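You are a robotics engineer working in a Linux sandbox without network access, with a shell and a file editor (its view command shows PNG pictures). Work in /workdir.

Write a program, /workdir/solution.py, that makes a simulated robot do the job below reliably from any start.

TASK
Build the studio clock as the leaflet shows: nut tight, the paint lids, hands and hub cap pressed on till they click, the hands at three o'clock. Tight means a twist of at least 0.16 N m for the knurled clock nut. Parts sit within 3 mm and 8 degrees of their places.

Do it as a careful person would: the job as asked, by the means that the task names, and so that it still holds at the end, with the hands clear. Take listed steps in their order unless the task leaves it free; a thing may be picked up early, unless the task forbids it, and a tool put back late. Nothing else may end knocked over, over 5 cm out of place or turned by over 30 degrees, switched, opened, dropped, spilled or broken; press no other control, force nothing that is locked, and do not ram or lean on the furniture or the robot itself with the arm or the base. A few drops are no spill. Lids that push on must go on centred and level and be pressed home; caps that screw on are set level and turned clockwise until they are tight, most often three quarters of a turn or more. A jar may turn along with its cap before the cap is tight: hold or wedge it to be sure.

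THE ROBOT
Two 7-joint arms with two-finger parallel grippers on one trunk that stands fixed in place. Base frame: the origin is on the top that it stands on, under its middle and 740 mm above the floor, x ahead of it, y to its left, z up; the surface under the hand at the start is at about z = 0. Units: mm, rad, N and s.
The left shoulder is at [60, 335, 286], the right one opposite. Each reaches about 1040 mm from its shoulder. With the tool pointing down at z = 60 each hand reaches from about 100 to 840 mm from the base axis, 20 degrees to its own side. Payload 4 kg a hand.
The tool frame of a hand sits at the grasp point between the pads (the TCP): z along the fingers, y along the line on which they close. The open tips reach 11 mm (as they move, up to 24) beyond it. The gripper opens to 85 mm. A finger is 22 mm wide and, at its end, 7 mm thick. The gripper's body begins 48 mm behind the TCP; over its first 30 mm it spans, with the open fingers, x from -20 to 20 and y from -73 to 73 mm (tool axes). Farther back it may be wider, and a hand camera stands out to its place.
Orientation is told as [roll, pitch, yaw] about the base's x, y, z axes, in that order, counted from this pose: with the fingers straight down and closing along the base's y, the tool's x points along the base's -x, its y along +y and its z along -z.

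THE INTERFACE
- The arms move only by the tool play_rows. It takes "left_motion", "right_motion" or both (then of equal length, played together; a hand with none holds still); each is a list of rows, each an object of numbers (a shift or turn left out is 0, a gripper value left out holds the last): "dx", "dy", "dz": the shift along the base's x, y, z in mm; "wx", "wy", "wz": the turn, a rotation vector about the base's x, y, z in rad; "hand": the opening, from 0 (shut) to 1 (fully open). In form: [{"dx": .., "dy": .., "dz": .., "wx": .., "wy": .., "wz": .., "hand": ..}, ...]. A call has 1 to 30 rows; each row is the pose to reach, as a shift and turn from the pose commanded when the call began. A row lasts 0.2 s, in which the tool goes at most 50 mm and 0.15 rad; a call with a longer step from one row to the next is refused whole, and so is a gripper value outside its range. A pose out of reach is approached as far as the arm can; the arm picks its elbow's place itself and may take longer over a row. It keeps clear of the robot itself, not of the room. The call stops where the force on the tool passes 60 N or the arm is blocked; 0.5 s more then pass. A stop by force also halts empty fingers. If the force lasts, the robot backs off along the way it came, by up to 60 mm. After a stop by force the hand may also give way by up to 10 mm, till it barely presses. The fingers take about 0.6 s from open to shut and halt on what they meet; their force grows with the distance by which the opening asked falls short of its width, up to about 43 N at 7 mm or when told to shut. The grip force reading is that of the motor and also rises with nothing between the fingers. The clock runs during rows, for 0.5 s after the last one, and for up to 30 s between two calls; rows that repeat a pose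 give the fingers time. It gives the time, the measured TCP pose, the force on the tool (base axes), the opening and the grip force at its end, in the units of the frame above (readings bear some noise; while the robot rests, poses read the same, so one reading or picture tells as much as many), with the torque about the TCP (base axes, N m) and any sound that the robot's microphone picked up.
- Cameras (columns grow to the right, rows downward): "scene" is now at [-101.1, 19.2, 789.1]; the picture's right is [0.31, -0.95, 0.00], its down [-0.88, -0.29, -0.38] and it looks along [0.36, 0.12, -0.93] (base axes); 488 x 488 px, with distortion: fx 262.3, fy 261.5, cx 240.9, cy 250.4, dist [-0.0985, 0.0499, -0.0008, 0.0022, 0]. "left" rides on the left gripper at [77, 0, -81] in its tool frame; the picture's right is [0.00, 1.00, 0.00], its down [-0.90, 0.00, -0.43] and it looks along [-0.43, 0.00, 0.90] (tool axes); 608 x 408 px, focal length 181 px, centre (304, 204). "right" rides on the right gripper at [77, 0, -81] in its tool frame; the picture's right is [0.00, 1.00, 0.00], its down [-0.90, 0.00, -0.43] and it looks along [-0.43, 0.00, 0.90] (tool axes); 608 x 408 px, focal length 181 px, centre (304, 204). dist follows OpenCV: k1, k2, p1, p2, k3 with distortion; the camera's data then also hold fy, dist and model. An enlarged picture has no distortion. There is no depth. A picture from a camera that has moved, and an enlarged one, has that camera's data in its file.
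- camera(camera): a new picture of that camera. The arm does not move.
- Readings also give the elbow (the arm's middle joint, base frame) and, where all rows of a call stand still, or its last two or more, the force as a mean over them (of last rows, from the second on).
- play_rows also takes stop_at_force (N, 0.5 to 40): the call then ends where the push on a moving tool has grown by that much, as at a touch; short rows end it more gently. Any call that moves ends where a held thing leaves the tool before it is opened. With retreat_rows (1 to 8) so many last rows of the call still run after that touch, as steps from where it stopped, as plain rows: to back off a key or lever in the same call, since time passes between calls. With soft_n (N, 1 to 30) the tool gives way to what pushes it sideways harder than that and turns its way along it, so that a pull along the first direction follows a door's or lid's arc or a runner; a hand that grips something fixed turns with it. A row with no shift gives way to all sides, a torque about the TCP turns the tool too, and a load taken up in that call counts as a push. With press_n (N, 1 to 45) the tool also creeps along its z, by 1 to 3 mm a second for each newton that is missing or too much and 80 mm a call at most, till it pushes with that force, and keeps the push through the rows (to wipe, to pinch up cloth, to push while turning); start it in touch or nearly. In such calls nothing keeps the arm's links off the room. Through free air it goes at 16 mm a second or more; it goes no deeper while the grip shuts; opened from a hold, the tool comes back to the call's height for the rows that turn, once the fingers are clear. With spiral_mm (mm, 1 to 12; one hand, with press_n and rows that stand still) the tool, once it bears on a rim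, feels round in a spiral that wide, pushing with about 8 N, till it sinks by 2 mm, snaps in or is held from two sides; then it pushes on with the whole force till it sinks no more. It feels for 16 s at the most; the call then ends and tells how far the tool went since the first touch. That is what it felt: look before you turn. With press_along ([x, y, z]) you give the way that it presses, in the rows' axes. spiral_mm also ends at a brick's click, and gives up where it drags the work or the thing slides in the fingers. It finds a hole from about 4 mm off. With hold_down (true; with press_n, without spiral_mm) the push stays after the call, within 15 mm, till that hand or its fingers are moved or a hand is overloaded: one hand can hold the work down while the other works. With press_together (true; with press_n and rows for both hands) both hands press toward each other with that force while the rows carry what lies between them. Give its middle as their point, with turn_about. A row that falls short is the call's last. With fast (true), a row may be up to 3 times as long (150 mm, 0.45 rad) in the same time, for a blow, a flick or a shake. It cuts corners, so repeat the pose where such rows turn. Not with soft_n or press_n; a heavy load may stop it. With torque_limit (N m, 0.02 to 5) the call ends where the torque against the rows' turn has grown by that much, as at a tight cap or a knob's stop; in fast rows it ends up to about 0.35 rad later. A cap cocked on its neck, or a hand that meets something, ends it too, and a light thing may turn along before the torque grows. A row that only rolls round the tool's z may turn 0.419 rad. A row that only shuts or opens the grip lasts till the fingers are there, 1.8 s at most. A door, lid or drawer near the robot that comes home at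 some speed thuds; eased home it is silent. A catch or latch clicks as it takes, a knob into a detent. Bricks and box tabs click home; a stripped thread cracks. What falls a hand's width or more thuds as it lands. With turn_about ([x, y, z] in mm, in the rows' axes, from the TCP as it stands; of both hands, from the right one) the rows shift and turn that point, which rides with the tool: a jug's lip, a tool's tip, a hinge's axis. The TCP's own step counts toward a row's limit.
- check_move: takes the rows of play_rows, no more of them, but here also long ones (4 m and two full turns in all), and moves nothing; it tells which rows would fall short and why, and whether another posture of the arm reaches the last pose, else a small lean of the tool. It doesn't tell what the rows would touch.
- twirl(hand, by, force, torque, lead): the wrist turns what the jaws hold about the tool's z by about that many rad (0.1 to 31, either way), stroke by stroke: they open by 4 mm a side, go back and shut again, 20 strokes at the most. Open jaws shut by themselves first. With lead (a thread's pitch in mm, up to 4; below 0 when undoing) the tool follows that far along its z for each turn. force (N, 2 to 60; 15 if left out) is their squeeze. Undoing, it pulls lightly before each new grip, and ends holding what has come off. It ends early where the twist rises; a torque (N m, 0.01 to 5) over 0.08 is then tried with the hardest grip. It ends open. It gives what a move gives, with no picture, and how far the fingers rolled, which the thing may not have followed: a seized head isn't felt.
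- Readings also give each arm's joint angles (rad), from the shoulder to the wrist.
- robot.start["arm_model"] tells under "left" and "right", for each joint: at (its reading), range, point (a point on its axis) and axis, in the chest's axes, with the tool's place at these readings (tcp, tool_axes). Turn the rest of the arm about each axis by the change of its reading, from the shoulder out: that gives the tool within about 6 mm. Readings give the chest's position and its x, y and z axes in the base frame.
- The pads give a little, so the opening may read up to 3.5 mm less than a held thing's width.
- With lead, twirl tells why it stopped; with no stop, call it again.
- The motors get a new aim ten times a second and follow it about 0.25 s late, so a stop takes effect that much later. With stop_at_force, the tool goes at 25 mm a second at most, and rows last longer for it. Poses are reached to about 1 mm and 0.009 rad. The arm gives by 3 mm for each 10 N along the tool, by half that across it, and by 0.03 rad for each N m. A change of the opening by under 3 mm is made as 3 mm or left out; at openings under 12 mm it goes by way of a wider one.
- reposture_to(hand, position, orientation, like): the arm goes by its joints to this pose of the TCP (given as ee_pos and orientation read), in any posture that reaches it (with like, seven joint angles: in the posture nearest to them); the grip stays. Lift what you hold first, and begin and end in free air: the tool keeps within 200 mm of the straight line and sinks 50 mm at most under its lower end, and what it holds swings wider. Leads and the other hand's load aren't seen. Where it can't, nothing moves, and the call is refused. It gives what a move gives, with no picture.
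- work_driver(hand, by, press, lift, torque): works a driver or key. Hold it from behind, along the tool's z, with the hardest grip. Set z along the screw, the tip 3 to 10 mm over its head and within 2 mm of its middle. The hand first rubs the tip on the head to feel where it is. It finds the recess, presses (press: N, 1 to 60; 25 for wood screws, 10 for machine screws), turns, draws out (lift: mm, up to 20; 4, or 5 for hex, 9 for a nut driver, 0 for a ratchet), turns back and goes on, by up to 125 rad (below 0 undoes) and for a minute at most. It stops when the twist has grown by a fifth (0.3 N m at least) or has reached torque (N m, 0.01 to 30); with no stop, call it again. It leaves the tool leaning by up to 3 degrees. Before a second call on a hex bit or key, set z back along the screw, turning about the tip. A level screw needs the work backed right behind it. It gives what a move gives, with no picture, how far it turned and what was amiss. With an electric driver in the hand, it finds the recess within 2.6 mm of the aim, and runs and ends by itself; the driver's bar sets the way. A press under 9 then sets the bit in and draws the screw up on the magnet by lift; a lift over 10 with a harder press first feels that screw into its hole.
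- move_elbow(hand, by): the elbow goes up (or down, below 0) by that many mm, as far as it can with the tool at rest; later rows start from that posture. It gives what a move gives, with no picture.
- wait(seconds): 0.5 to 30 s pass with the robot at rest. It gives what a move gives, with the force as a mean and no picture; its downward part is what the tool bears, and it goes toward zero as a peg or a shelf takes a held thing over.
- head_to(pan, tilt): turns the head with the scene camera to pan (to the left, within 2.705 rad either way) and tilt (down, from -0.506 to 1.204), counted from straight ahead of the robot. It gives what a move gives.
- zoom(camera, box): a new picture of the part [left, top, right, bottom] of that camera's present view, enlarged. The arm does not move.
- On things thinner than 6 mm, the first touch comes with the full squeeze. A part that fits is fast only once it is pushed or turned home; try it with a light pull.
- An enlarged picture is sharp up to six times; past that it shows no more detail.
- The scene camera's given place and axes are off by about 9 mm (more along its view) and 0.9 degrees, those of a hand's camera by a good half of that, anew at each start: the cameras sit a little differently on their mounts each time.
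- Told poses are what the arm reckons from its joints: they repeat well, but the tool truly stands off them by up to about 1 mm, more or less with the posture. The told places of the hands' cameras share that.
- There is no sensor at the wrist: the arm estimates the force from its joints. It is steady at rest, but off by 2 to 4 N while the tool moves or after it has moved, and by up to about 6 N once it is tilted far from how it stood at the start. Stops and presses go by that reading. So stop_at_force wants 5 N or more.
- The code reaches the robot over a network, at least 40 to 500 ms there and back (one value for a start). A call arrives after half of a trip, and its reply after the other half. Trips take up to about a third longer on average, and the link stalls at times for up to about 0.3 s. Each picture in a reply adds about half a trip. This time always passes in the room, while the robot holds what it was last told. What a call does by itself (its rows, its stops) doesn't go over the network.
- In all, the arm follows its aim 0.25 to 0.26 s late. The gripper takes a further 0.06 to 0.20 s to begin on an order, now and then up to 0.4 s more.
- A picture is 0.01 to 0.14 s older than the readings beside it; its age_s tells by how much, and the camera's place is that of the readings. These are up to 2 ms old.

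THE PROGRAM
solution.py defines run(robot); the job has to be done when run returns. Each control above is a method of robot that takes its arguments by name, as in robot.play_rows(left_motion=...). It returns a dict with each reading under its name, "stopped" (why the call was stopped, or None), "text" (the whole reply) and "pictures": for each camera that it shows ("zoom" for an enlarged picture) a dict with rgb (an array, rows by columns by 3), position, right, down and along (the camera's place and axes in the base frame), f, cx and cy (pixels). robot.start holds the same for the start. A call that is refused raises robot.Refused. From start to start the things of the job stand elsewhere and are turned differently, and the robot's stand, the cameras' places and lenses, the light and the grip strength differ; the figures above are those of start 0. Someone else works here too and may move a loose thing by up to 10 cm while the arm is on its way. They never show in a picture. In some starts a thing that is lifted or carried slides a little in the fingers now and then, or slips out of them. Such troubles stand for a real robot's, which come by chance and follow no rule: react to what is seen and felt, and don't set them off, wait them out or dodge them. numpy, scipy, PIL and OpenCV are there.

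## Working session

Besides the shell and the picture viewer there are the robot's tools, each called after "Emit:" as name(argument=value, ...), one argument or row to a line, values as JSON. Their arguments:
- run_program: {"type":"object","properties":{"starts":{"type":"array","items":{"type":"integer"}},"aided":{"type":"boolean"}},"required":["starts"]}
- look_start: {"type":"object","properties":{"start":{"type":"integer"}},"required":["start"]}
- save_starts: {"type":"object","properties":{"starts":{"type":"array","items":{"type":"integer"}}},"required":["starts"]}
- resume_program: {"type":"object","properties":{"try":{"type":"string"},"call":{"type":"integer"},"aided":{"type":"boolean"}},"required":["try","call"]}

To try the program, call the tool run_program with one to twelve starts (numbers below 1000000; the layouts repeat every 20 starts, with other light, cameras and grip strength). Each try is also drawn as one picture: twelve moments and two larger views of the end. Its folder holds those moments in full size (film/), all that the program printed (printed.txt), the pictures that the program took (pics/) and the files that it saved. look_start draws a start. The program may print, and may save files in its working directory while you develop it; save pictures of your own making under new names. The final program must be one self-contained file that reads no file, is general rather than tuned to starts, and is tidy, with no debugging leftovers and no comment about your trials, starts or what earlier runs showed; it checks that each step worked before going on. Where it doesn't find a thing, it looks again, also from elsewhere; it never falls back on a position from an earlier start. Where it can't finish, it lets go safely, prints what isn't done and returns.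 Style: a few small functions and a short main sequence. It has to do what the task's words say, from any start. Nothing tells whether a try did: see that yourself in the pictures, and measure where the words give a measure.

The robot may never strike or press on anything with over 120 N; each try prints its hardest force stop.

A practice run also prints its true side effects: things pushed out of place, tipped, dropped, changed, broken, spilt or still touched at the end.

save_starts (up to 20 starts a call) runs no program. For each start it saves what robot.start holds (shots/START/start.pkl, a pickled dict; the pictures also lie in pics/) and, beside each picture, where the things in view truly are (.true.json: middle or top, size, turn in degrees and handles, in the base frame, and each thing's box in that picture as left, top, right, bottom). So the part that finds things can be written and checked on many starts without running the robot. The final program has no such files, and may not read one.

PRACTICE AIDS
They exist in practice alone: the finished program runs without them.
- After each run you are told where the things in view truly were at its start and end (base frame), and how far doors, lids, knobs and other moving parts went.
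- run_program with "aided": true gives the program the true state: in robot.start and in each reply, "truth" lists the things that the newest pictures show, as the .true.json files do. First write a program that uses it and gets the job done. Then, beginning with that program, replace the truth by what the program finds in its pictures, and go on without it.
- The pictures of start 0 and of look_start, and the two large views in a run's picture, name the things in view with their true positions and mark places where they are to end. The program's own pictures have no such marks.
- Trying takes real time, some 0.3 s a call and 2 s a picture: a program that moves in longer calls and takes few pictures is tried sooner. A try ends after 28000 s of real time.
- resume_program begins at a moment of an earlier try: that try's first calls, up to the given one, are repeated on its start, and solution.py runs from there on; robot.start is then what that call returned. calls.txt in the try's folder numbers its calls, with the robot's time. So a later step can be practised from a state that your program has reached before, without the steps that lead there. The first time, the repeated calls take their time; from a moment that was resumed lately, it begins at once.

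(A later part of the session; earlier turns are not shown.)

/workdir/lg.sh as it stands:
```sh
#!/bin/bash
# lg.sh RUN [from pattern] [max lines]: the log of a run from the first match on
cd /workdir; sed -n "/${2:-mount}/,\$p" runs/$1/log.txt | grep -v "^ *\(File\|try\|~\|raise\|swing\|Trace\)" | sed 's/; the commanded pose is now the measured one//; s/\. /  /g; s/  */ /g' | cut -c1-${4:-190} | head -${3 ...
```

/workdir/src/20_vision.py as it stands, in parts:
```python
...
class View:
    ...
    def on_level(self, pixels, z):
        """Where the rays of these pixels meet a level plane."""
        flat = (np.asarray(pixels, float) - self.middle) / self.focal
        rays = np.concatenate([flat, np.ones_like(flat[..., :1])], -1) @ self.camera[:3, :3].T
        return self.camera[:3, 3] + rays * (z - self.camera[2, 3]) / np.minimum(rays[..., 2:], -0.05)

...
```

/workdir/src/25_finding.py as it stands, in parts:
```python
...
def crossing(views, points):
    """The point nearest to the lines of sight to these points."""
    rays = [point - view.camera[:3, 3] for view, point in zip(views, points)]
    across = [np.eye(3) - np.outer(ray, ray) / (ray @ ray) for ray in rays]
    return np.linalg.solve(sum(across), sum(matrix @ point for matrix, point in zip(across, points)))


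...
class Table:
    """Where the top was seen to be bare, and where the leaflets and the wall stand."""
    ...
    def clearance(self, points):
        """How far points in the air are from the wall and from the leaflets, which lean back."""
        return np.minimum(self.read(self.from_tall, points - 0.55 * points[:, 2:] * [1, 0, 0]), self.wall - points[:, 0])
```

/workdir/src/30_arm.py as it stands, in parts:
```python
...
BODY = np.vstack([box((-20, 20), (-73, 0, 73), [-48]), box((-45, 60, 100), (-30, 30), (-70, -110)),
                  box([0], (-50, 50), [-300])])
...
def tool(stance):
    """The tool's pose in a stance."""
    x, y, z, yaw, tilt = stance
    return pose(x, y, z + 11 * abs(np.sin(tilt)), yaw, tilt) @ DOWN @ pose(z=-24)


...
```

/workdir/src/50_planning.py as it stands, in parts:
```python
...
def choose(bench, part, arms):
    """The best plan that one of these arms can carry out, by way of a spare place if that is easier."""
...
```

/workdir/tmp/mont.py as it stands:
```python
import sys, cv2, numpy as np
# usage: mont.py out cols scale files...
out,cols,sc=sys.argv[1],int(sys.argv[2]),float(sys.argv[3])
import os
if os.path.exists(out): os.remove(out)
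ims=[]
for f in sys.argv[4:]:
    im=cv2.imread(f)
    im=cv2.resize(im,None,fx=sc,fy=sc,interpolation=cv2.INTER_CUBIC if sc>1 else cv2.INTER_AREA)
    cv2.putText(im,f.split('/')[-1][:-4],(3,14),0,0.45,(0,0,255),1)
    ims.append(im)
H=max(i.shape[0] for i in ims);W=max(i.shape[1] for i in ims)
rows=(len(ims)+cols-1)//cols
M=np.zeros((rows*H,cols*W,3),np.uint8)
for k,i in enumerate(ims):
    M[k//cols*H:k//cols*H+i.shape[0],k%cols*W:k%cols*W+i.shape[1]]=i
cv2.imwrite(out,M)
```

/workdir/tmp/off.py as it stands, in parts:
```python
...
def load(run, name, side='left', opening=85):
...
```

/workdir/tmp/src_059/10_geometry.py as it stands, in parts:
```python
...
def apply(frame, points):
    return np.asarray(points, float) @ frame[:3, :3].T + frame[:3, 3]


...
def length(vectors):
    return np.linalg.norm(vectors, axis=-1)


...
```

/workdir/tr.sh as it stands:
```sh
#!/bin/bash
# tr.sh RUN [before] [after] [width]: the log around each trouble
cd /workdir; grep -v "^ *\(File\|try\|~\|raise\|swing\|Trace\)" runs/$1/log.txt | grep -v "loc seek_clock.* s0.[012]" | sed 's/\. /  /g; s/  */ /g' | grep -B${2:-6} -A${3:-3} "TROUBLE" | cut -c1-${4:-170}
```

```bash
cd /workdir && ls -d runs/063*; ./tr.sh 063_start115 8 4 230 | head -60; grep -n "" runs/063_start115/calls.txt | sed -n '350,375p' | cut -c1-200
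```

```text
runs/063_start102
runs/063_start103
runs/063_start105
runs/063_start107
runs/063_start112
runs/063_start114
runs/063_start115
runs/063_start116
runs/063_start117
runs/063_start118
runs/063_start119
runs/063_start133
 insert right red lid #351 t671
 lower -0.3 [186.01 279.75 35.48 -1.27 -0 ] F[ 1.8 -1.1 0.9] o23.5 
 press 17 None [185.72 280.25 34.13 -1.27 0.01] F[ 1.1 -3 15 ] o23.5 
 press 25 None [185.57 280.28 33.25 -1.27 0.01] F[ 0.7 -2.8 23.4] o23.5 heard: snap
 press 1.5 None [185.32 279.07 33.15 -1.26 0.01] F[ 0.9 -1.3 2.7] o23.5 
 grip 30 -> [185.12 278.67 31.05 -1.26 0.01] F[ 0.5 -2 -0.3] o30.0 
 move fell short [185.12 278.6 79.65 -1.26 0.01] F[ 0.5 0.5 -2.9] o30.0 right hand out of reach, approached as far as the arm can: row 2 (row 2: the arm would meet the other arm; short by 8.0 mm and 0.0 rad) q[ 1.41 0.92 0.1 1.08 
 move fell short [185.02 278.6 79.65 -1.26 0.01] F[ 0.5 0.5 -3 ] o30.0 right hand out of reach, approached as far as the arm can: row 1 (row 1: the arm would meet the other arm; short by 10.0 mm and 0.0 rad) q[ 1.41 0.92 0.1 1.08 
 !! TROUBLE the right arm was stopped: fell short
 recover red lid #359 t690
 move fell short [185.02 278.6 79.65 -1.26 0.01] F[ 0.6 0.5 -2.9] o30.0 right hand out of reach, approached as far as the arm can: row 1 (row 1: the arm would meet the other arm; short by 10.0 mm and 0.0 rad) q[ 1.41 0.92 0.1 1.08
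 look_for red lid #360 t690
 find_clock #360 t690
 move fell short [185.02 278.6 79.65 -1.26 0.01] F[ 0.5 0.5 -3 ] o30.0 right hand out of reach, approached as far as the arm can: row 1 (row 1: the arm would meet the other arm; short by 10.0 mm and 0.0 rad) q[ 1.41 0.92 0.1 1.08 
 !! TROUBLE the right arm was stopped: fell short
 recover red lid #361 t691
 move fell short [185.02 278.6 79.65 -1.26 0.01] F[ 0.5 0.4 -3 ] o30.0 right hand out of reach, approached as far as the arm can: row 1 (row 1: the arm would meet the other arm; short by 10.0 mm and 0.0 rad) q[ 1.41 0.92 0.1 1.08 
 look_for red lid #362 t692
 find_clock #362 t692
 move fell short [185.02 278.6 79.65 -1.26 0.01] F[ 0.5 0.4 -3 ] o30.0 right hand out of reach, approached as far as the arm can: row 1 (row 1: the arm would meet the other arm; short by 10.0 mm and 0.0 rad) q[ 1.41 0.92 0.1 1.08 
 !! TROUBLE the right arm was stopped: fell short
 recover red lid #363 t693
 move fell short [185.02 278.6 79.65 -1.26 0.01] F[ 0.6 0.4 -2.9] o30.0 right hand out of reach, approached as far as the arm can: row 1 (row 1: the arm would meet the other arm; short by 10.0 mm and 0.0 rad) q[ 1.41 0.92 0.1 1.08
 look_for red lid #364 t694
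 find_clock #364 t694
 move fell short [185.02 278.6 79.65 -1.26 0.01] F[ 0.5 0.4 -3 ] o30.0 right hand out of reach, approached as far as the arm can: row 1 (row 1: the arm would meet the other arm; short by 10.0 mm and 0.0 rad) q[ 1.41 0.92 0.1 1.08 
 !! TROUBLE the right arm was stopped: fell short
 recover red lid #365 t695
 move fell short [185.02 278.6 79.65 -1.26 0.01] F[ 0.4 0.3 -2.9] o30.0 right hand out of reach, approached as far as the arm can: row 1 (row 1: the arm would meet the other arm; short by 10.0 mm and 0.0 rad) q[ 1.41 0.92 0.1 1.08
 look_for red lid #366 t696
 find_clock #366 t696
 move fell short [185.02 278.6 79.65 -1.26 0.01] F[ 0.6 0.3 -2.9] o30.0 right hand out of reach, approached as far as the arm can: row 1 (row 1: the arm would meet the other arm; short by 10.0 mm and 0.0 rad) q[ 1.41 0.92 0.1 1.08
 !! TROUBLE the right arm was stopped: fell short
 recover red lid #367 t697
 move fell short [185.02 278.6 79.65 -1.26 0.01] F[ 0.5 0.4 -3 ] o30.0 right hand out of reach, approached as far as the arm can: row 1 (row 1: the arm would meet the other arm; short by 10.0 mm and 0.0 rad) q[ 1.41 0.92 0.1 1.08 
 look_for red lid #368 t698
 find_clock #368 t698
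 move fell short [185.02 278.6 79.65 -1.26 0.01] F[ 0.5 0.3 -3 ] o30.0 right hand out of reach, approached as far as the arm can: row 1 (row 1: the arm would meet the other arm; short by 10.0 mm and 0.0 rad) q[ 1.41 0.92 0.1 1.08 
 !! TROUBLE the right arm was stopped: fell short
 recover red lid #369 t699
 move fell short [185.02 278.6 79.65 -1.26 0.01] F[ 0.6 0.3 -2.9] o30.0 right hand out of reach, approached as far as the arm can: row 1 (row 1: the arm would meet the other arm; short by 10.0 mm and 0.0 rad) q[ 1.41 0.92 0.1 1.08
 move fell short [185.02 278.6 79.65 -1.26 0.01] F[ 0.5 0.3 -2.9] o30.0 right hand out of reach, approached as far as the arm can: row 1 (row 1: the arm would meet the other arm; short by 10.0 mm and 0.0 rad) q[ 1.41 0.92 0.1 1.08
 !! TROUBLE the right arm was stopped: fell short
350:350 671.0 s zoom
351:351 671.4 s zoom
352:352 674.8 s play_rows
353:353 678.5 s play_rows
354:354 680.8 s play_rows
355:355 683.1 s play_rows
356:356 685.9 s play_rows
357:357 687.5 s play_rows
358:358 688.6 s play_rows
359:359 689.5 s play_rows
360:360 690.5 s play_rows
361:361 691.4 s play_rows
362:362 692.3 s play_rows
363:363 693.3 s play_rows
364:364 694.2 s play_rows
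365:365 695.1 s play_rows
366:366 696.1 s play_rows
367:367 697.0 s play_rows
368:368 697.9 s play_rows
369:369 698.9 s play_rows
370:370 699.8 s play_rows
371:371 700.8 s play_rows
```

```bash
cd /workdir && ./lg.sh 063_start116 "mount brown" 50 200
```

```text
 mount brown lid #731 t1216
 bring brown lid #731 t1216
 take brown lid #731 t1216
 choose 2.4 left [ 73.82 -34.48 9.65 2.62 -0.32] [284.13 346.98 32.63 3.33 -0.32] final True 
 refind True 0.97 [ 72.09 -36.1 0 0 0 ]
 reaches NO left hand would fall short: row 13, 14, 15, 16, 17, 18, 19, 20 (row 13: joint 6, 7 at its end (1 is at the shoulder); short by 11.0 mm and 1.117 rad; another posture of the arm reaches the
 choose 2.4 right [ 71.94 -36.01 9 -3.67 -0.32] [284.48 347 32.63 -0.07 -0.32] final True 
 refind False 0.97 [ 72.09 -36.1 0 0 0 ]
 !! TROUBLE the brown lid is not where it was
 recover brown lid #745 t1248
 look_for brown lid #746 t1249
 find_clock #746 t1249
 loc seek_clock v192 s0.84 [320.3 275.99 -0.8 -93.56 0 ] d [ 0.87 0.86 -0.23] 0.4
 loc seek_clock v193 s0.84 [320.39 275.98 -0.48 -93.55 0 ] d [ 1.07 -1.04 -0.48] 16.4
 seek_clock True [320.39 275.98 -0.48 -93.55 0 ]
 stance_over left [284.76 347.61 82 1.05 0.1 ]
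 loc sight_clock v194 s0.85 [319.56 275.34 -0.19 -93.98 0.21] d [-0.83 -0.65 0.29] -0.4
 loc offset v195 s0.29 [281.88 343.39 24.01 -93.98 0 ] d [-2.59 -3.84 0 ] 0.0
 sits False
 survey #756 t1273
 survey minute 0.92[433 65.] hour 0.76[386 57.] hub 0.64[446 120.] brown 0.76[ 74 -35.] wall 720.0
 bring brown lid #776 t1296
 take brown lid #776 t1296
 choose 2.7 right [ 73.88 -34.58 9.34 -3.67 -0.32] [284.65 347.22 33.01 -0.07 -0.32] final True 
 refind False 0.76 [ 74.04 -34.66 0.34 0 0 ]
 !! TROUBLE the brown lid is not where it was
 recover brown lid #782 t1307
 look_for brown lid #783 t1308
 find_clock #783 t1308
 loc seek_clock v196 s0.77 [320.31 275.59 -0.3 -93.75 0 ] d [ 0.75 0.25 -0.11] 0.2
 loc seek_clock v197 s0.78 [320.33 275.64 -0.23 -93.75 0 ] d [ 4.17 -0.97 -0.23] 16.3
 seek_clock True [320.33 275.64 -0.23 -93.75 0 ]
 stance_over left [284.95 347.39 82 1.05 0.1 ]
 loc sight_clock v198 s0.85 [319.61 275.3 -0.08 -93.97 0.18] d [-0.73 -0.34 0.15] -0.2
 loc offset v199 s0.29 [282.01 343.29 24.12 -93.97 0 ] d [-2.49 -3.89 0 ] 0.0
 sits False
 survey #793 t1331
 survey minute 0.91[433 65.] hour 0.86[386 57.] hub 0.64[445 120.] brown 0.57[193 568.] wall 720.0
 bring brown lid #813 t1355
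 take brown lid #813 t1355
 choose 7.4 left [193 568.23 8.44 4.19 -0.1 ] [284.22 347.13 33.12 3.33 -0.1 ] final True 
 refind True 0.43 [198.08 563.99 0 0 0 ]
 choose 0.6 left [197.82 564.14 9 2.62 -0.1 ] [284.22 347.13 33.12 3.33 -0.1 ] final True 
 loc measure v200 s0.12 [203.29 559.58 -1.16 0 0 ] d [ 5.21 -4.41 -1.16] 0.0
 crossing [198.43 563.29 -11.38]
 tumbled v201 v202 0.17 [202.29 557.29 18.34] axis [-0.94 0.31 0.12]
 !! TROUBLE the brown lid is not where it was
 recover brown lid #822 t1375
 grip 39 -> [197.86 563.96 40.52 2.62 -0.1 ] F[-0.6 -2 1.2] o38.9 
 bring brown lid #824 t1381
```

```bash
cd /workdir && ls runs/063_start116/pics | grep -v json | sed -n '1,3p'; ls runs/063_start116/pics | grep -v json | awk -F_ '$1>=770 && $1<=850' | tr '\n' ' '; sed -n '740,747p;778,783p' runs/063_start116/calls.txt; ./lg.sh 063_start115 "mount red" 14 260
```

```text
000_left.png
000_right.png
000_scene.png
775_zoom.png 776_zoom.png 783_zoom.png 784_zoom.png 788_zoom.png 797_zoom.png 798_right.png 803_left.png 809_zoom.png 810_zoom.png 813_left.png 814_zoom.png 815_zoom.png 816_zoom.png 817_zoom.png 819_left.png 820_zoom.png 821_zoom.png 822_zoom.png 823_zoom.png 826_right.png 827_zoom.png 828_zoom.png 829_zoom.png 830_zoom.png 835_zoom.png 836_right.png 841_left.png 846_zoom.png 847_zoom.png 740 1240.5 s reposture_to
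741 1242.2 s play_rows
742 1242.2 s check_move
743 1248.2 s play_rows
744 1248.2 s zoom
745 1248.3 s camera
746 1249.2 s play_rows
747 1254.0 s play_rows
778 1302.3 s play_rows
779 1302.4 s check_move
780 1307.1 s play_rows
781 1307.2 s zoom
782 1307.4 s camera
783 1308.3 s play_rows
 mount red lid #338 t648
 bring red lid #338 t648
 take red lid #338 t648
 choose 0.8 right [ 340.77 -171.58 9.17 -2.62 0 ] [186.4 279.06 33.15 -1.26 0 ] final True 
 refind True 0.94 [ 341.21 -171.83 0.42 0 0 ]
 choose 0.8 right [ 341.21 -171.83 9.42 -2.62 0 ] [186.4 279.06 33.15 -1.26 0 ] final True 
 loc measure v100 s0.80 [ 342.06 -171.62 1.43 0 0 ] d [0.84 0.21 1.01] 0.0
 crossing [ 341.27 -171.92 -0.19]
 lower 0.1 [ 341.38 -171.47 8.88 -2.62 -0 ] F[ 0.4 -2.4 -0.1] o35.1 
 grip 0 -> [ 341.48 -171.37 9.08 -2.62 -0 ] F[ 0.6 -2.5 0.1] o23.5 
 hover right red lid #348 t666
 loc check_hold v101 s0.52 [187.51 279.1 76.11 77.58 0 ] d [ 0.52 -0.03 0 ] 0.0
 held v102 s0.58 [ 0.01 0.51 -0.33] [-0 0.01 -0 ]
 loc sight_clock v103 s0.94 [266.27 282.84 0.33 152.7 0.12] d [-0.04 0.07 0.37] 0.0
```

```bash
cd /workdir && P=runs/063_start116/pics; python3 tmp/mont.py tmp/m.png 2 0.9 $P/788_zoom.png $P/797_zoom.png $P/798_right.png $P/836_right.png; cat runs/063_start116/pics/798_right.json | head -c 700; grep -n "check_move\|NO " runs/063_start116/log.txt | cut -c1-500 | tail -3
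```

```text
{"position": [73.2, -8.6, 194.3], "right": [1.0, -0.0034, 0.0029], "down": [-0.0043, -0.9037, 0.4282], "along": [0.0013, -0.4282, -0.9037], "f": 180.6, "cx": 304.0, "cy": 204.0, "age_s": 0.051}680:     reaches NO left hand would fall short: row 13, 14, 15, 16, 17, 18, 19, 20 (row 13: joint 6, 7 at its end (1 is at the shoulder); short by 11.0 mm and 1.117 rad; another posture of the arm reaches the last pose)
```

View /workdir/tmp/m.png

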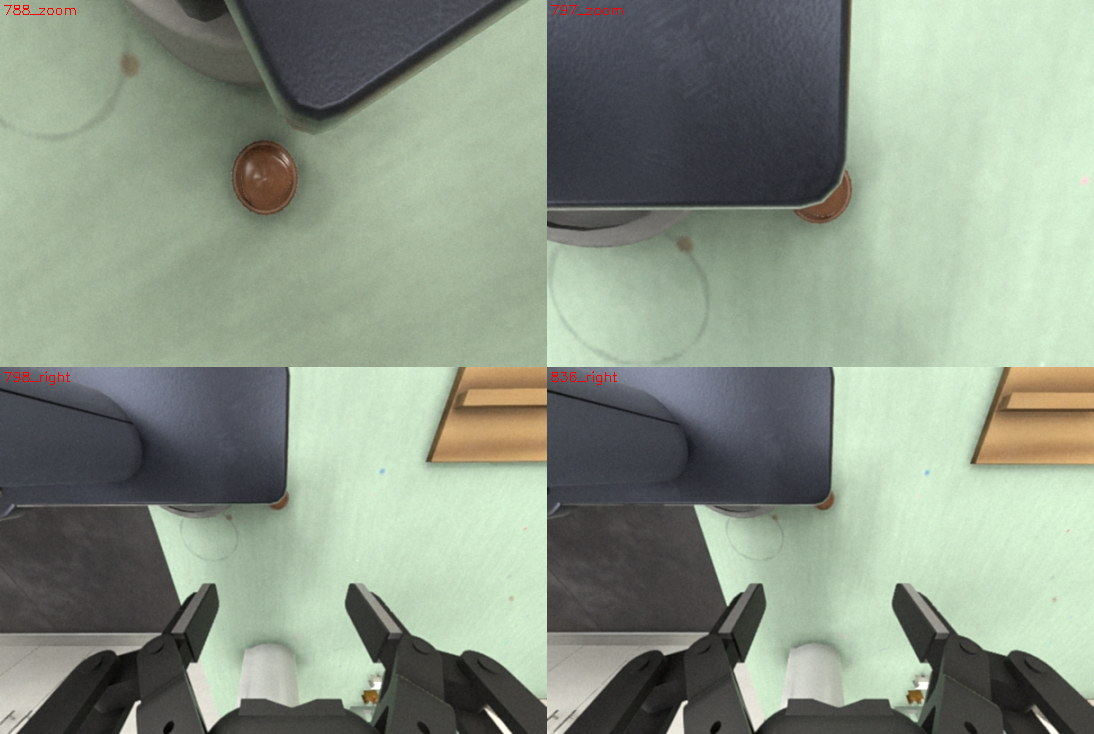

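```bash
cd /workdir && cat tmp/off.py | head -30; P=runs/063_start116/pics; cat $P/788_zoom.json; echo; cat $P/797_zoom.json
```

```text
import sys, json, pickle, glob, numpy as np, PIL.Image
src = ''.join(open(f).read() for f in sorted(glob.glob('/workdir/src/*.py')))
import types; S = types.ModuleType('S'); sys.modules['S'] = S; exec(src, S.__dict__); globals().update({k: v for k, v in S.__dict__.items() if not k.startswith('__')})
np.set_printoptions(precision=2, suppress=True, linewidth=200)
def load(run, name, side='left', opening=85):
    j = json.load(open(f'/workdir/runs/{run}/pics/{name}.json')); j['rgb'] = np.array(PIL.Image.open(f'/workdir/runs/{run}/pics/{name}.png').convert('RGB'))
    D = pickle.load(open(sorted(glob.glob(f'/workdir/runs/{run}/state*.pkl'), key=lambda s: int(s.split('state')[-1][:-4]))[-1], 'rb'))
    v = View(j, D['arms'][side != 'left']['mount'])
    cam = np.eye(4); cam[:3, :3] = Rotation.from_matrix(LENS_AXES.T).as_matrix(); cam[:3, 3] = LENS
    if 'zoom' not in name:
        now = v.told @ np.linalg.inv(cam); v.blockers = [apply(now, s) for s in (PALM, finger(opening, 1), finger(opening, -1))]
    return v
{"position": [77.4, -35.3, 194.7], "right": [0.498, 0.8671, -0.0065], "down": [0.7844, -0.4472, 0.4298], "along": [0.3697, -0.2191, -0.903], "f": 466.9, "cx": 319.0, "cy": 444.1, "age_s": 0.032}
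```

```bash
cd /workdir && P=runs/063_start116/pics; python3 tmp/mont.py tmp/m.png 2 1.0 $P/826_right.png $P/819_left.png $P/827_zoom.png $P/828_zoom.png $P/822_zoom.png $P/820_zoom.png
```

```text
(no output)
```

View /workdir/tmp/m.png

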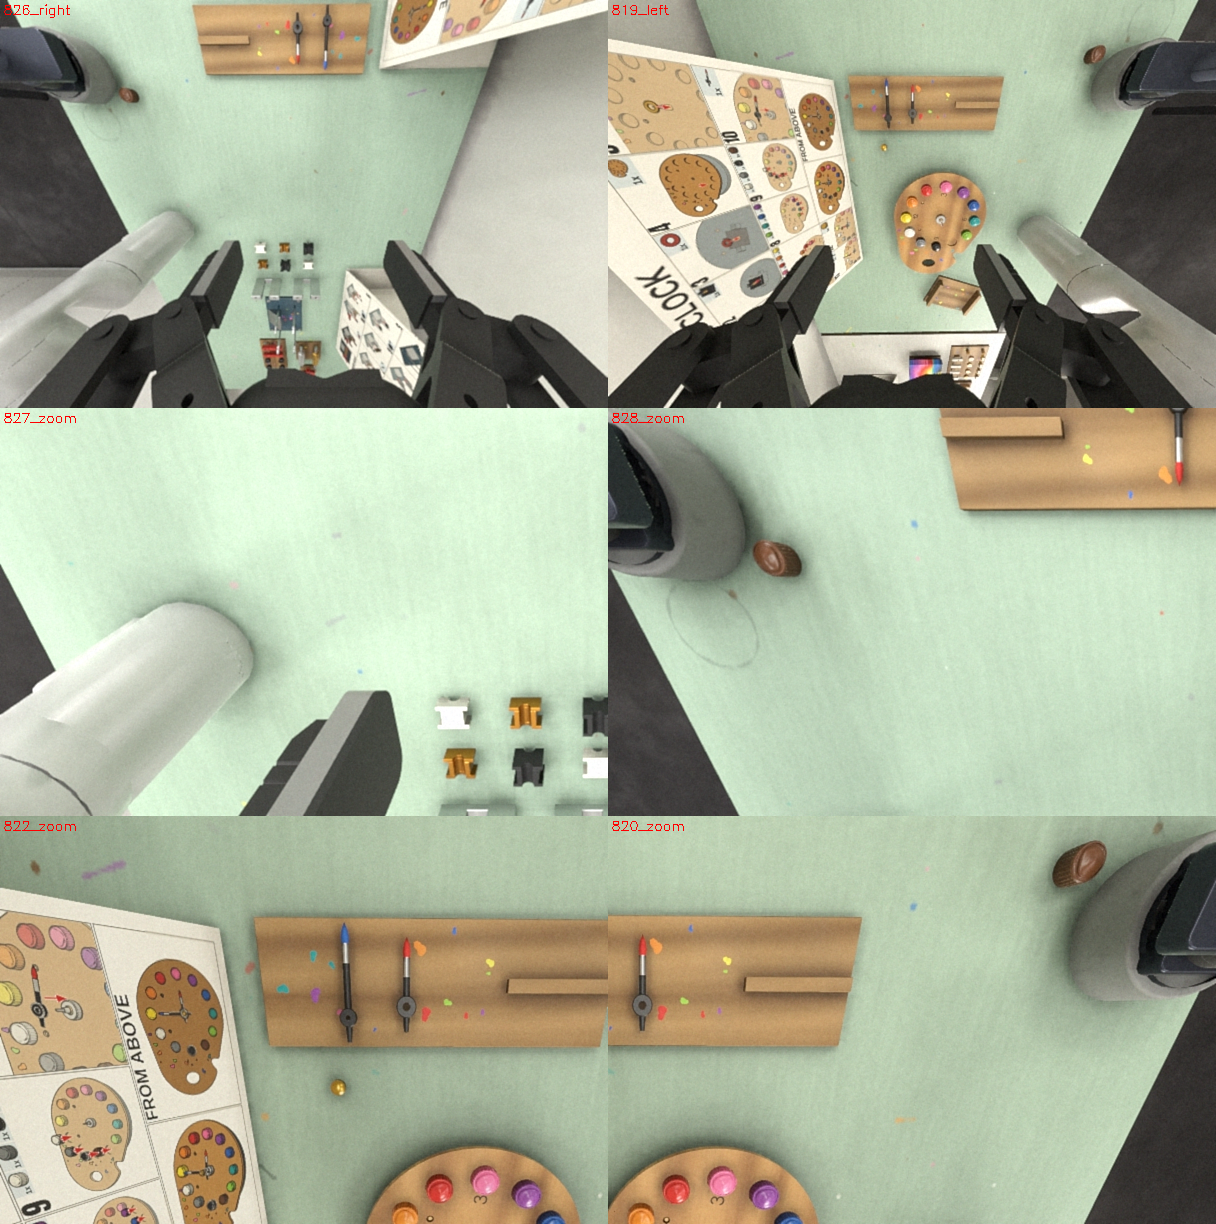

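```bash
cd /workdir && cat > tmp/tri.py <<'E'
from off import *
a=load('063_start116','788_zoom','left'); b=load('063_start116','797_zoom','right')
pa=a.on_level([350,146],0); pb=b.on_level([325,221],0)
print(crossing([a,b],[pa,pb]))
c=load('063_start116','798_right','right')
for z in (120,140,150,160):
    print(z,c.on_level([[320,5],[320,140],[300,152],[10,152]],z))
E
cd tmp && python3 tri.py; cd ..; python3 tmp/mont.py tmp/m.png 2 1.0 start0/pics/000_scene.png runs/063_start116/film/$(ls runs/063_start116/film | sed -n 9p); ls runs/063_start116/film
```

```text
[ 74.11 -24.45 108.22]
120 [[ 72.64  13.77 120.  ]
 [ 73.77 -19.96 120.  ]
 [ 66.82 -23.96 120.  ]
 [-36.09 -23.45 120.  ]]
140 [[ 71.32   5.75 140.  ]
 [ 72.11 -17.7  140.  ]
 [ 67.27 -20.48 140.  ]
 [ -4.3  -20.13 140.  ]]
150 [[ 70.66   1.75 150.  ]
 [ 71.28 -16.57 150.  ]
 [ 67.5  -18.75 150.  ]
 [ 11.59 -18.47 150.  ]]
160 [[ 70.    -2.26 160.  ]
 [ 70.44 -15.44 160.  ]
 [ 67.72 -17.01 160.  ]
 [ 27.49 -16.81 160.  ]]
00_0s.png
01_43s.png
02_91s.png
03_169s.png
04_247s.png
05_349s.png
06_486s.png
07_670s.png
08_922s.png
09_1078s.png
10_1266s.png
11_1425s.png
```

View /workdir/tmp/m.png

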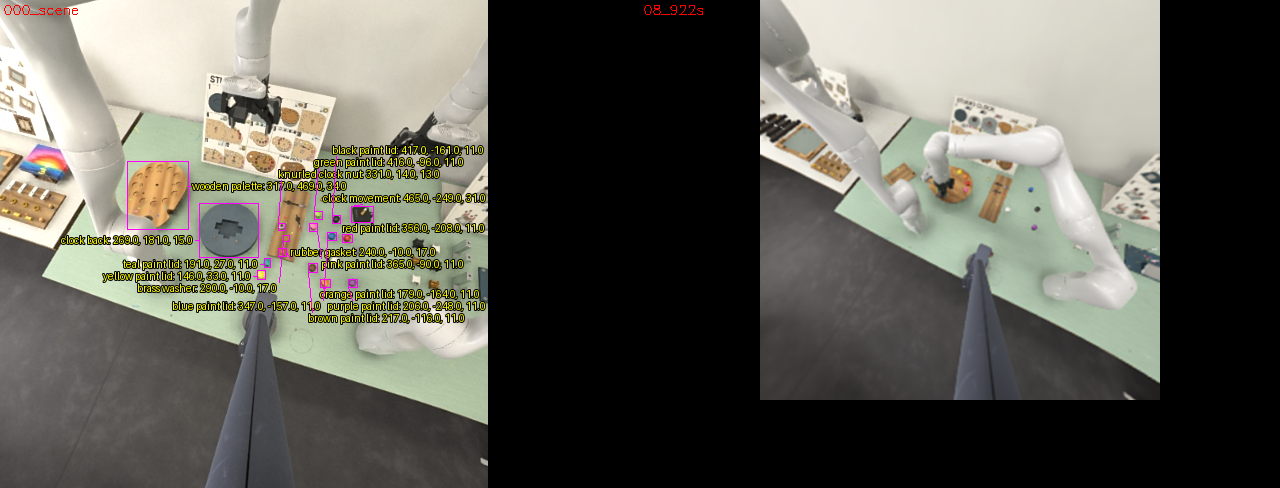

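```bash
cd /workdir && ./lg.sh 063_start105 "mount hub" 45 250; tail -12 runs/063_start103/log.txt | cut -c1-200; python3 tmp/mont.py tmp/m.png 2 1.0 runs/063_start103/v204.jpg runs/063_start103/v202.jpg
```

```text
 mount hub cap #658 t1089
 bring hub cap #658 t1089
 take hub cap #658 t1089
 choose 2.8 right [515.46 65.54 1.64 0.26 -0.1 ] [299.52 248.27 62.79 -1.71 -0.1 ] final True 
 refind True 0.50 [513.91 68.46 0 0 0 ]
 choose 2.4 right [514.13 68.46 1.7 0 -0.1 ] [299.52 248.27 62.79 -1.71 -0.1 ] final True 
 loc measure v193 s0.44 [515.36 68.07 -0.85 0 0 ] d [ 1.45 -0.39 -0.85] 0.0
 crossing [513.91 68.27 1.25]
 tumbled v194 v195 0.64 [509.56 65.37 6.37] axis [ 0.82 0.56 -0.1 ]
 choose_righting 9.5 left [510.08 65.72 0.6 3.74 -0.6 ] [ 308.37 -269.06 -5.47 2.62 0.8 ]
 move fell short [510.99 65.75 52.23 3.77 -0.47] F[-17.1 -0.7 29 ] o26.4 q[ 0.16 0.95 -0.25 1.26 -0.21 1.21 -0.86]
 move stopped in row [530.06 65.1 70.63 3.77 -0.46] F[-6.8 1.4 11.4] o26.4 stops so far: 1, the hardest at 72 N | stopped in row 3 (left hand): the force on the tool passed its limit at 72 N (the readings are from after the stop) q[ 0.16 0.94 -0.25 1
 !! TROUBLE the left arm was stopped: stopped in row 3 (left hand): the force on the tool passed its limit at 72 N (the readings are from after the stop)
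 recover hub cap #673 t1129
 move fell short [527.76 65.12 84.2 3.77 -0.52] F[-2 3 3.5] o26.4 stops so far: 1, the hardest at 72 N q[ 0.17 0.99 -0.24 1.07 -0.21 1.42 -0.9 ]
 bring hub cap #674 t1130
 take hub cap #674 t1130
 choose 2.6 left [514.13 68.46 1.7 0 -0.1 ] [299.38 248.63 62.79 2.48 -0.1 ] final True 
 refind True 0.70 [513.24 66.75 0 0 0 ]
 choose 0.7 left [513.45 66.81 1.7 0.26 -0.1 ] [299.38 248.63 62.79 2.48 -0.1 ] final True 
 loc measure v196 s0.55 [515.65 67.82 -0.81 0 0 ] d [ 2.41 1.06 -0.81] 0.0
 crossing [513.15 67.01 2.97]
 tumbled v197 v198 0.74 [517.43 70.25 7.2 ] axis [-0.84 -0.54 -0.08]
 choose_righting 1.9 left [517.39 70.22 0.67 0.58 -0.6 ] [ 310.98 -269.43 -6.27 0.52 0.8 ]
 lower -0.2 [517.9 69.61 0.45 0.56 -0.61] F[-0.1 2.3 -1.1] o26.4 stops so far: 1, the hardest at 72 N
 grip 0 -> [517.9 69.61 0.45 0.56 -0.61] F[ 0 2.2 -1 ] o12.8 stops so far: 1, the hardest at 72 N
 set_down left hub cap #686 t1158
 move fell short [ 311.32 -270.02 0.86 0.53 0.79] F[0.1 1.8 4.9] o12.8 stops so far: 1, the hardest at 72 N q[ 0.47 1.51 -1.2 0.89 0.47 1.19 1.57]
 lower 1.8 [ 311.52 -269.93 0.76 0.53 0.8 ] F[0 0.5 5.7] o12.8 stops so far: 1, the hardest at 72 N
 grip 21 -> [ 311.47 -269.62 0.68 0.53 0.8 ] F[0.3 0.1 0.6] o20.8 stops so far: 1, the hardest at 72 N
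 move fell short [ 310.95 -269.25 87.95 0.53 0.8 ] F[-0.3 -0.5 0.6] o20.8 stops so far: 1, the hardest at 72 N q[ 0.47 1.39 -1.23 0.89 0.41 1.29 1.5 ]
 bring hub cap #693 t1171
 take hub cap #693 t1171
 choose 4.1 left [ 310.64 -270.4 9.7 0.53 0 ] [299.55 248.49 62.79 2.48 0 ] final True 
 refind True 0.76 [ 317.04 -261.89 8 -14.43 0 ]
 choose 0.1 left [ 317.04 -261.89 9.7 0.53 0 ] [299.55 248.49 62.79 2.48 0 ] final True 
 loc measure v199 s0.31 [ 313.59 -264.11 5.3 -14.43 0 ] d [-3.45 -2.21 -2.7 ] 0.0
 crossing [ 317.24 -261.77 -3.13]
 tumbled v200 v201 0.59 [ 314.07 -266.42 6.3 ] axis [ 0.57 0.81 -0.1 ]
 choose_righting 2.0 right [ 314.45 -265.88 0.6 -2.18 -0.6 ] [ 310 -106.91 -5.46 -1.57 0.8 ]
 lower 0.6 [ 314.88 -265.96 1.17 -2.18 -0.6 ] F[ 0.1 2.5 -0.1] o25.6 stops so far: 1, the hardest at 72 N
 grip 0 -> [ 314.98 -265.96 1.27 -2.18 -0.6 ] F[0.6 2.4 0.5] o12.8 stops so far: 1, the hardest at 72 N
 set_down right hub cap #708 t1205
 lower 1.3 [ 310.01 -106.87 0.3 -1.57 0.8 ] F[0.2 1.1 2.6] o12.8 stops so far: 1, the hardest at 72 N
 grip 21 -> [ 309.89 -107 0.28 -1.57 0.8 ] F[ 0.8 0.9 -1.4] o20.8 stops so far: 1, the hardest at 72 N
   loc sight_clock v201 s0.86 [265.79 464.46 0.02 118.12 0.05] d [-0.08 0.07 -0.14] -0.0
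   loc offset v202 s0.58 [266.05 464.76 43.72 118.14 0. ] d [-0.05 -0.25 0. ] 0.0
  offset [0.25 0. ]
 sits True
   loc sight_clock v203 s0.85 [265.76 464.46 0.06 118.14 0.02] d [-0.02 -0. 0.04] 0.0
   loc offset v204 s0.55 [ 260.66 463.17 52.36 -146.  0. ] d [-5.42 -1.84 0. ] 5.9
  offset [5.72 0.1 ]
 sits False
   loc sight_clock v205 s0.86 [265.87 464.44 0.07 118.13 0.04] d [ 0.1 -0.01 0.02] -0.0
   loc offset v206 s0.88 [266.25 464.77 60.57 118.13 0. ] d [ 0.07 -0.23 0. ] 0.0
 sits True
 swing left [212.19 726.46]
```

View /workdir/tmp/m.png

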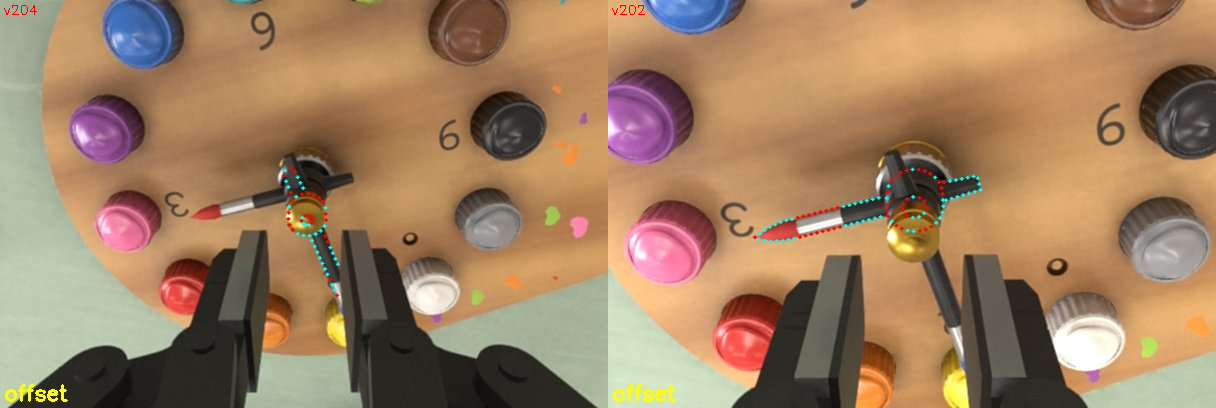

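```bash
cd /workdir && cat > tmp/clr.py <<'E'
from off import *
import re
out=[]; oth=[]
for d in sorted(glob.glob('/workdir/runs/0(59|60|63)_*')+glob.glob('/workdir/runs/059_*')+glob.glob('/workdir/runs/060_*')+glob.glob('/workdir/runs/063_*')):
    T=None
    for l in open(d+'/log.txt'):
        m=re.match(r' *mount (.*) #(\d+)',l)
        if m:
            part=m[1]
            try:
                D=pickle.load(open(f'{d}/state{m[2]}.pkl','rb')); T=Table.__new__(Table); T.__dict__.update(D['table'])
            except Exception as e: pass
        m=re.match(r' *choose(_righting)? ([\d.]+) (\w+) \[(.*?)\] \[(.*?)\]',l)
        if m and T:
            for k in (4,5):
                s=np.array(m[k].split(),float)
                g=T.clearance(apply(tool(s),BODY)).min()
                out.append((g,d[-8:],part,m[1],m[2],m[3],k,s))
                w=apply(tool(s),(0,0,-307))[:2]
                oth.append((length(w-(60,-335 if m[3]=='left' else 335)),d[-8:],part,m[3],k,s))
for o in sorted(out,key=lambda o:o[0])[:14]: print(f'{o[0]:.0f}',*o[1:])
print()
for o in sorted(oth,key=lambda o:o[0])[:30:2]: print(f'{o[0]:.0f}',*o[1:])
E
cd tmp && python3 clr.py
```

```text
0 _start91 movement None 5.1 right 4 [578.16 -70.57   0.11  -2.14   0.  ]
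0 _start91 movement None 5.0 right 4 [578.5  -69.88   0.03  -2.14   0.  ]
0 start105 hub cap _righting 9.5 left 4 [510.08  65.72   0.6    3.74  -0.6 ]
13 _start62 hub cap None 2.4 left 4 [481.97  99.86   0.74   1.57   0.  ]
13 start102 hub cap None 2.6 right 4 [481.95  99.91   1.37  -1.57   0.  ]
14 start102 hub cap None 2.3 right 4 [481.98  99.43   1.7   -1.57   0.  ]
14 start114 movement None 2.4 right 4 [557.67 -64.58  -1.55  -0.31   0.  ]
14 _start62 hub cap None 2.2 left 4 [481.21  99.69   1.61   1.57   0.  ]
15 _start84 movement None 2.1 right 4 [498.79 -12.51  -0.46  -2.27   0.  ]
15 _start86 movement None 2.0 right 4 [ 629.78 -175.02    0.17   -1.45    0.  ]
15 _start84 movement None 1.9 right 4 [499.13 -13.07   0.    -2.27   0.  ]
16 _start86 movement None 2.0 right 4 [ 629.61 -176.14   -0.92   -1.45    0.  ]
16 start114 movement None 2.0 right 4 [558.25 -66.57   0.09  -0.31   0.  ]
16 _start74 movement None 1.9 right 4 [558.48 -67.87   0.41  -0.32   0.  ]

121 start116 black lid left 5 [ 251.29 -102.76    5.47    1.05   -0.6 ]
122 start116 brown lid right 5 [284.65 347.22  33.01  -0.07  -0.32]
124 _start76 brown lid right 5 [287.32 349.11  32.88   0.15  -0.32]
125 _start76 brown lid right 5 [287.61 349.65  32.92   0.16  -0.32]
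132 _start90 purple lid right 5 [192.3  334.77  33.06  -2.43   0.  ]
135 _start90 pink lid right 5 [188.68 295.69  33.04  -2.73   0.  ]
135 start107 teal lid right 5 [190.85 302.77  33.18  -2.64   0.  ]
135 _start75 pink lid right 5 [194.16 316.76  33.43  -2.51   0.  ]
137 start115 pink lid right 5 [195.91 321.08  33.7   -2.59   0.  ]
138 _start90 blue lid right 5 [216.78 369.23  33.28  -2.19   0.1 ]
138 start115 red lid right 5 [186.4  279.06  33.15  -1.26   0.  ]
138 _start86 teal lid right 5 [170.44 251.49  31.49  -3.1    0.  ]
140 _start91 blue lid right 5 [185.99 274.02  33.09  -2.96   0.  ]
141 _start91 blue lid right 5 [186.47 273.59  33.32  -2.96   0.  ]
141 _start79 orange lid left 4 [ 179.57 -260.67    9.71    2.88    0.  ]
```

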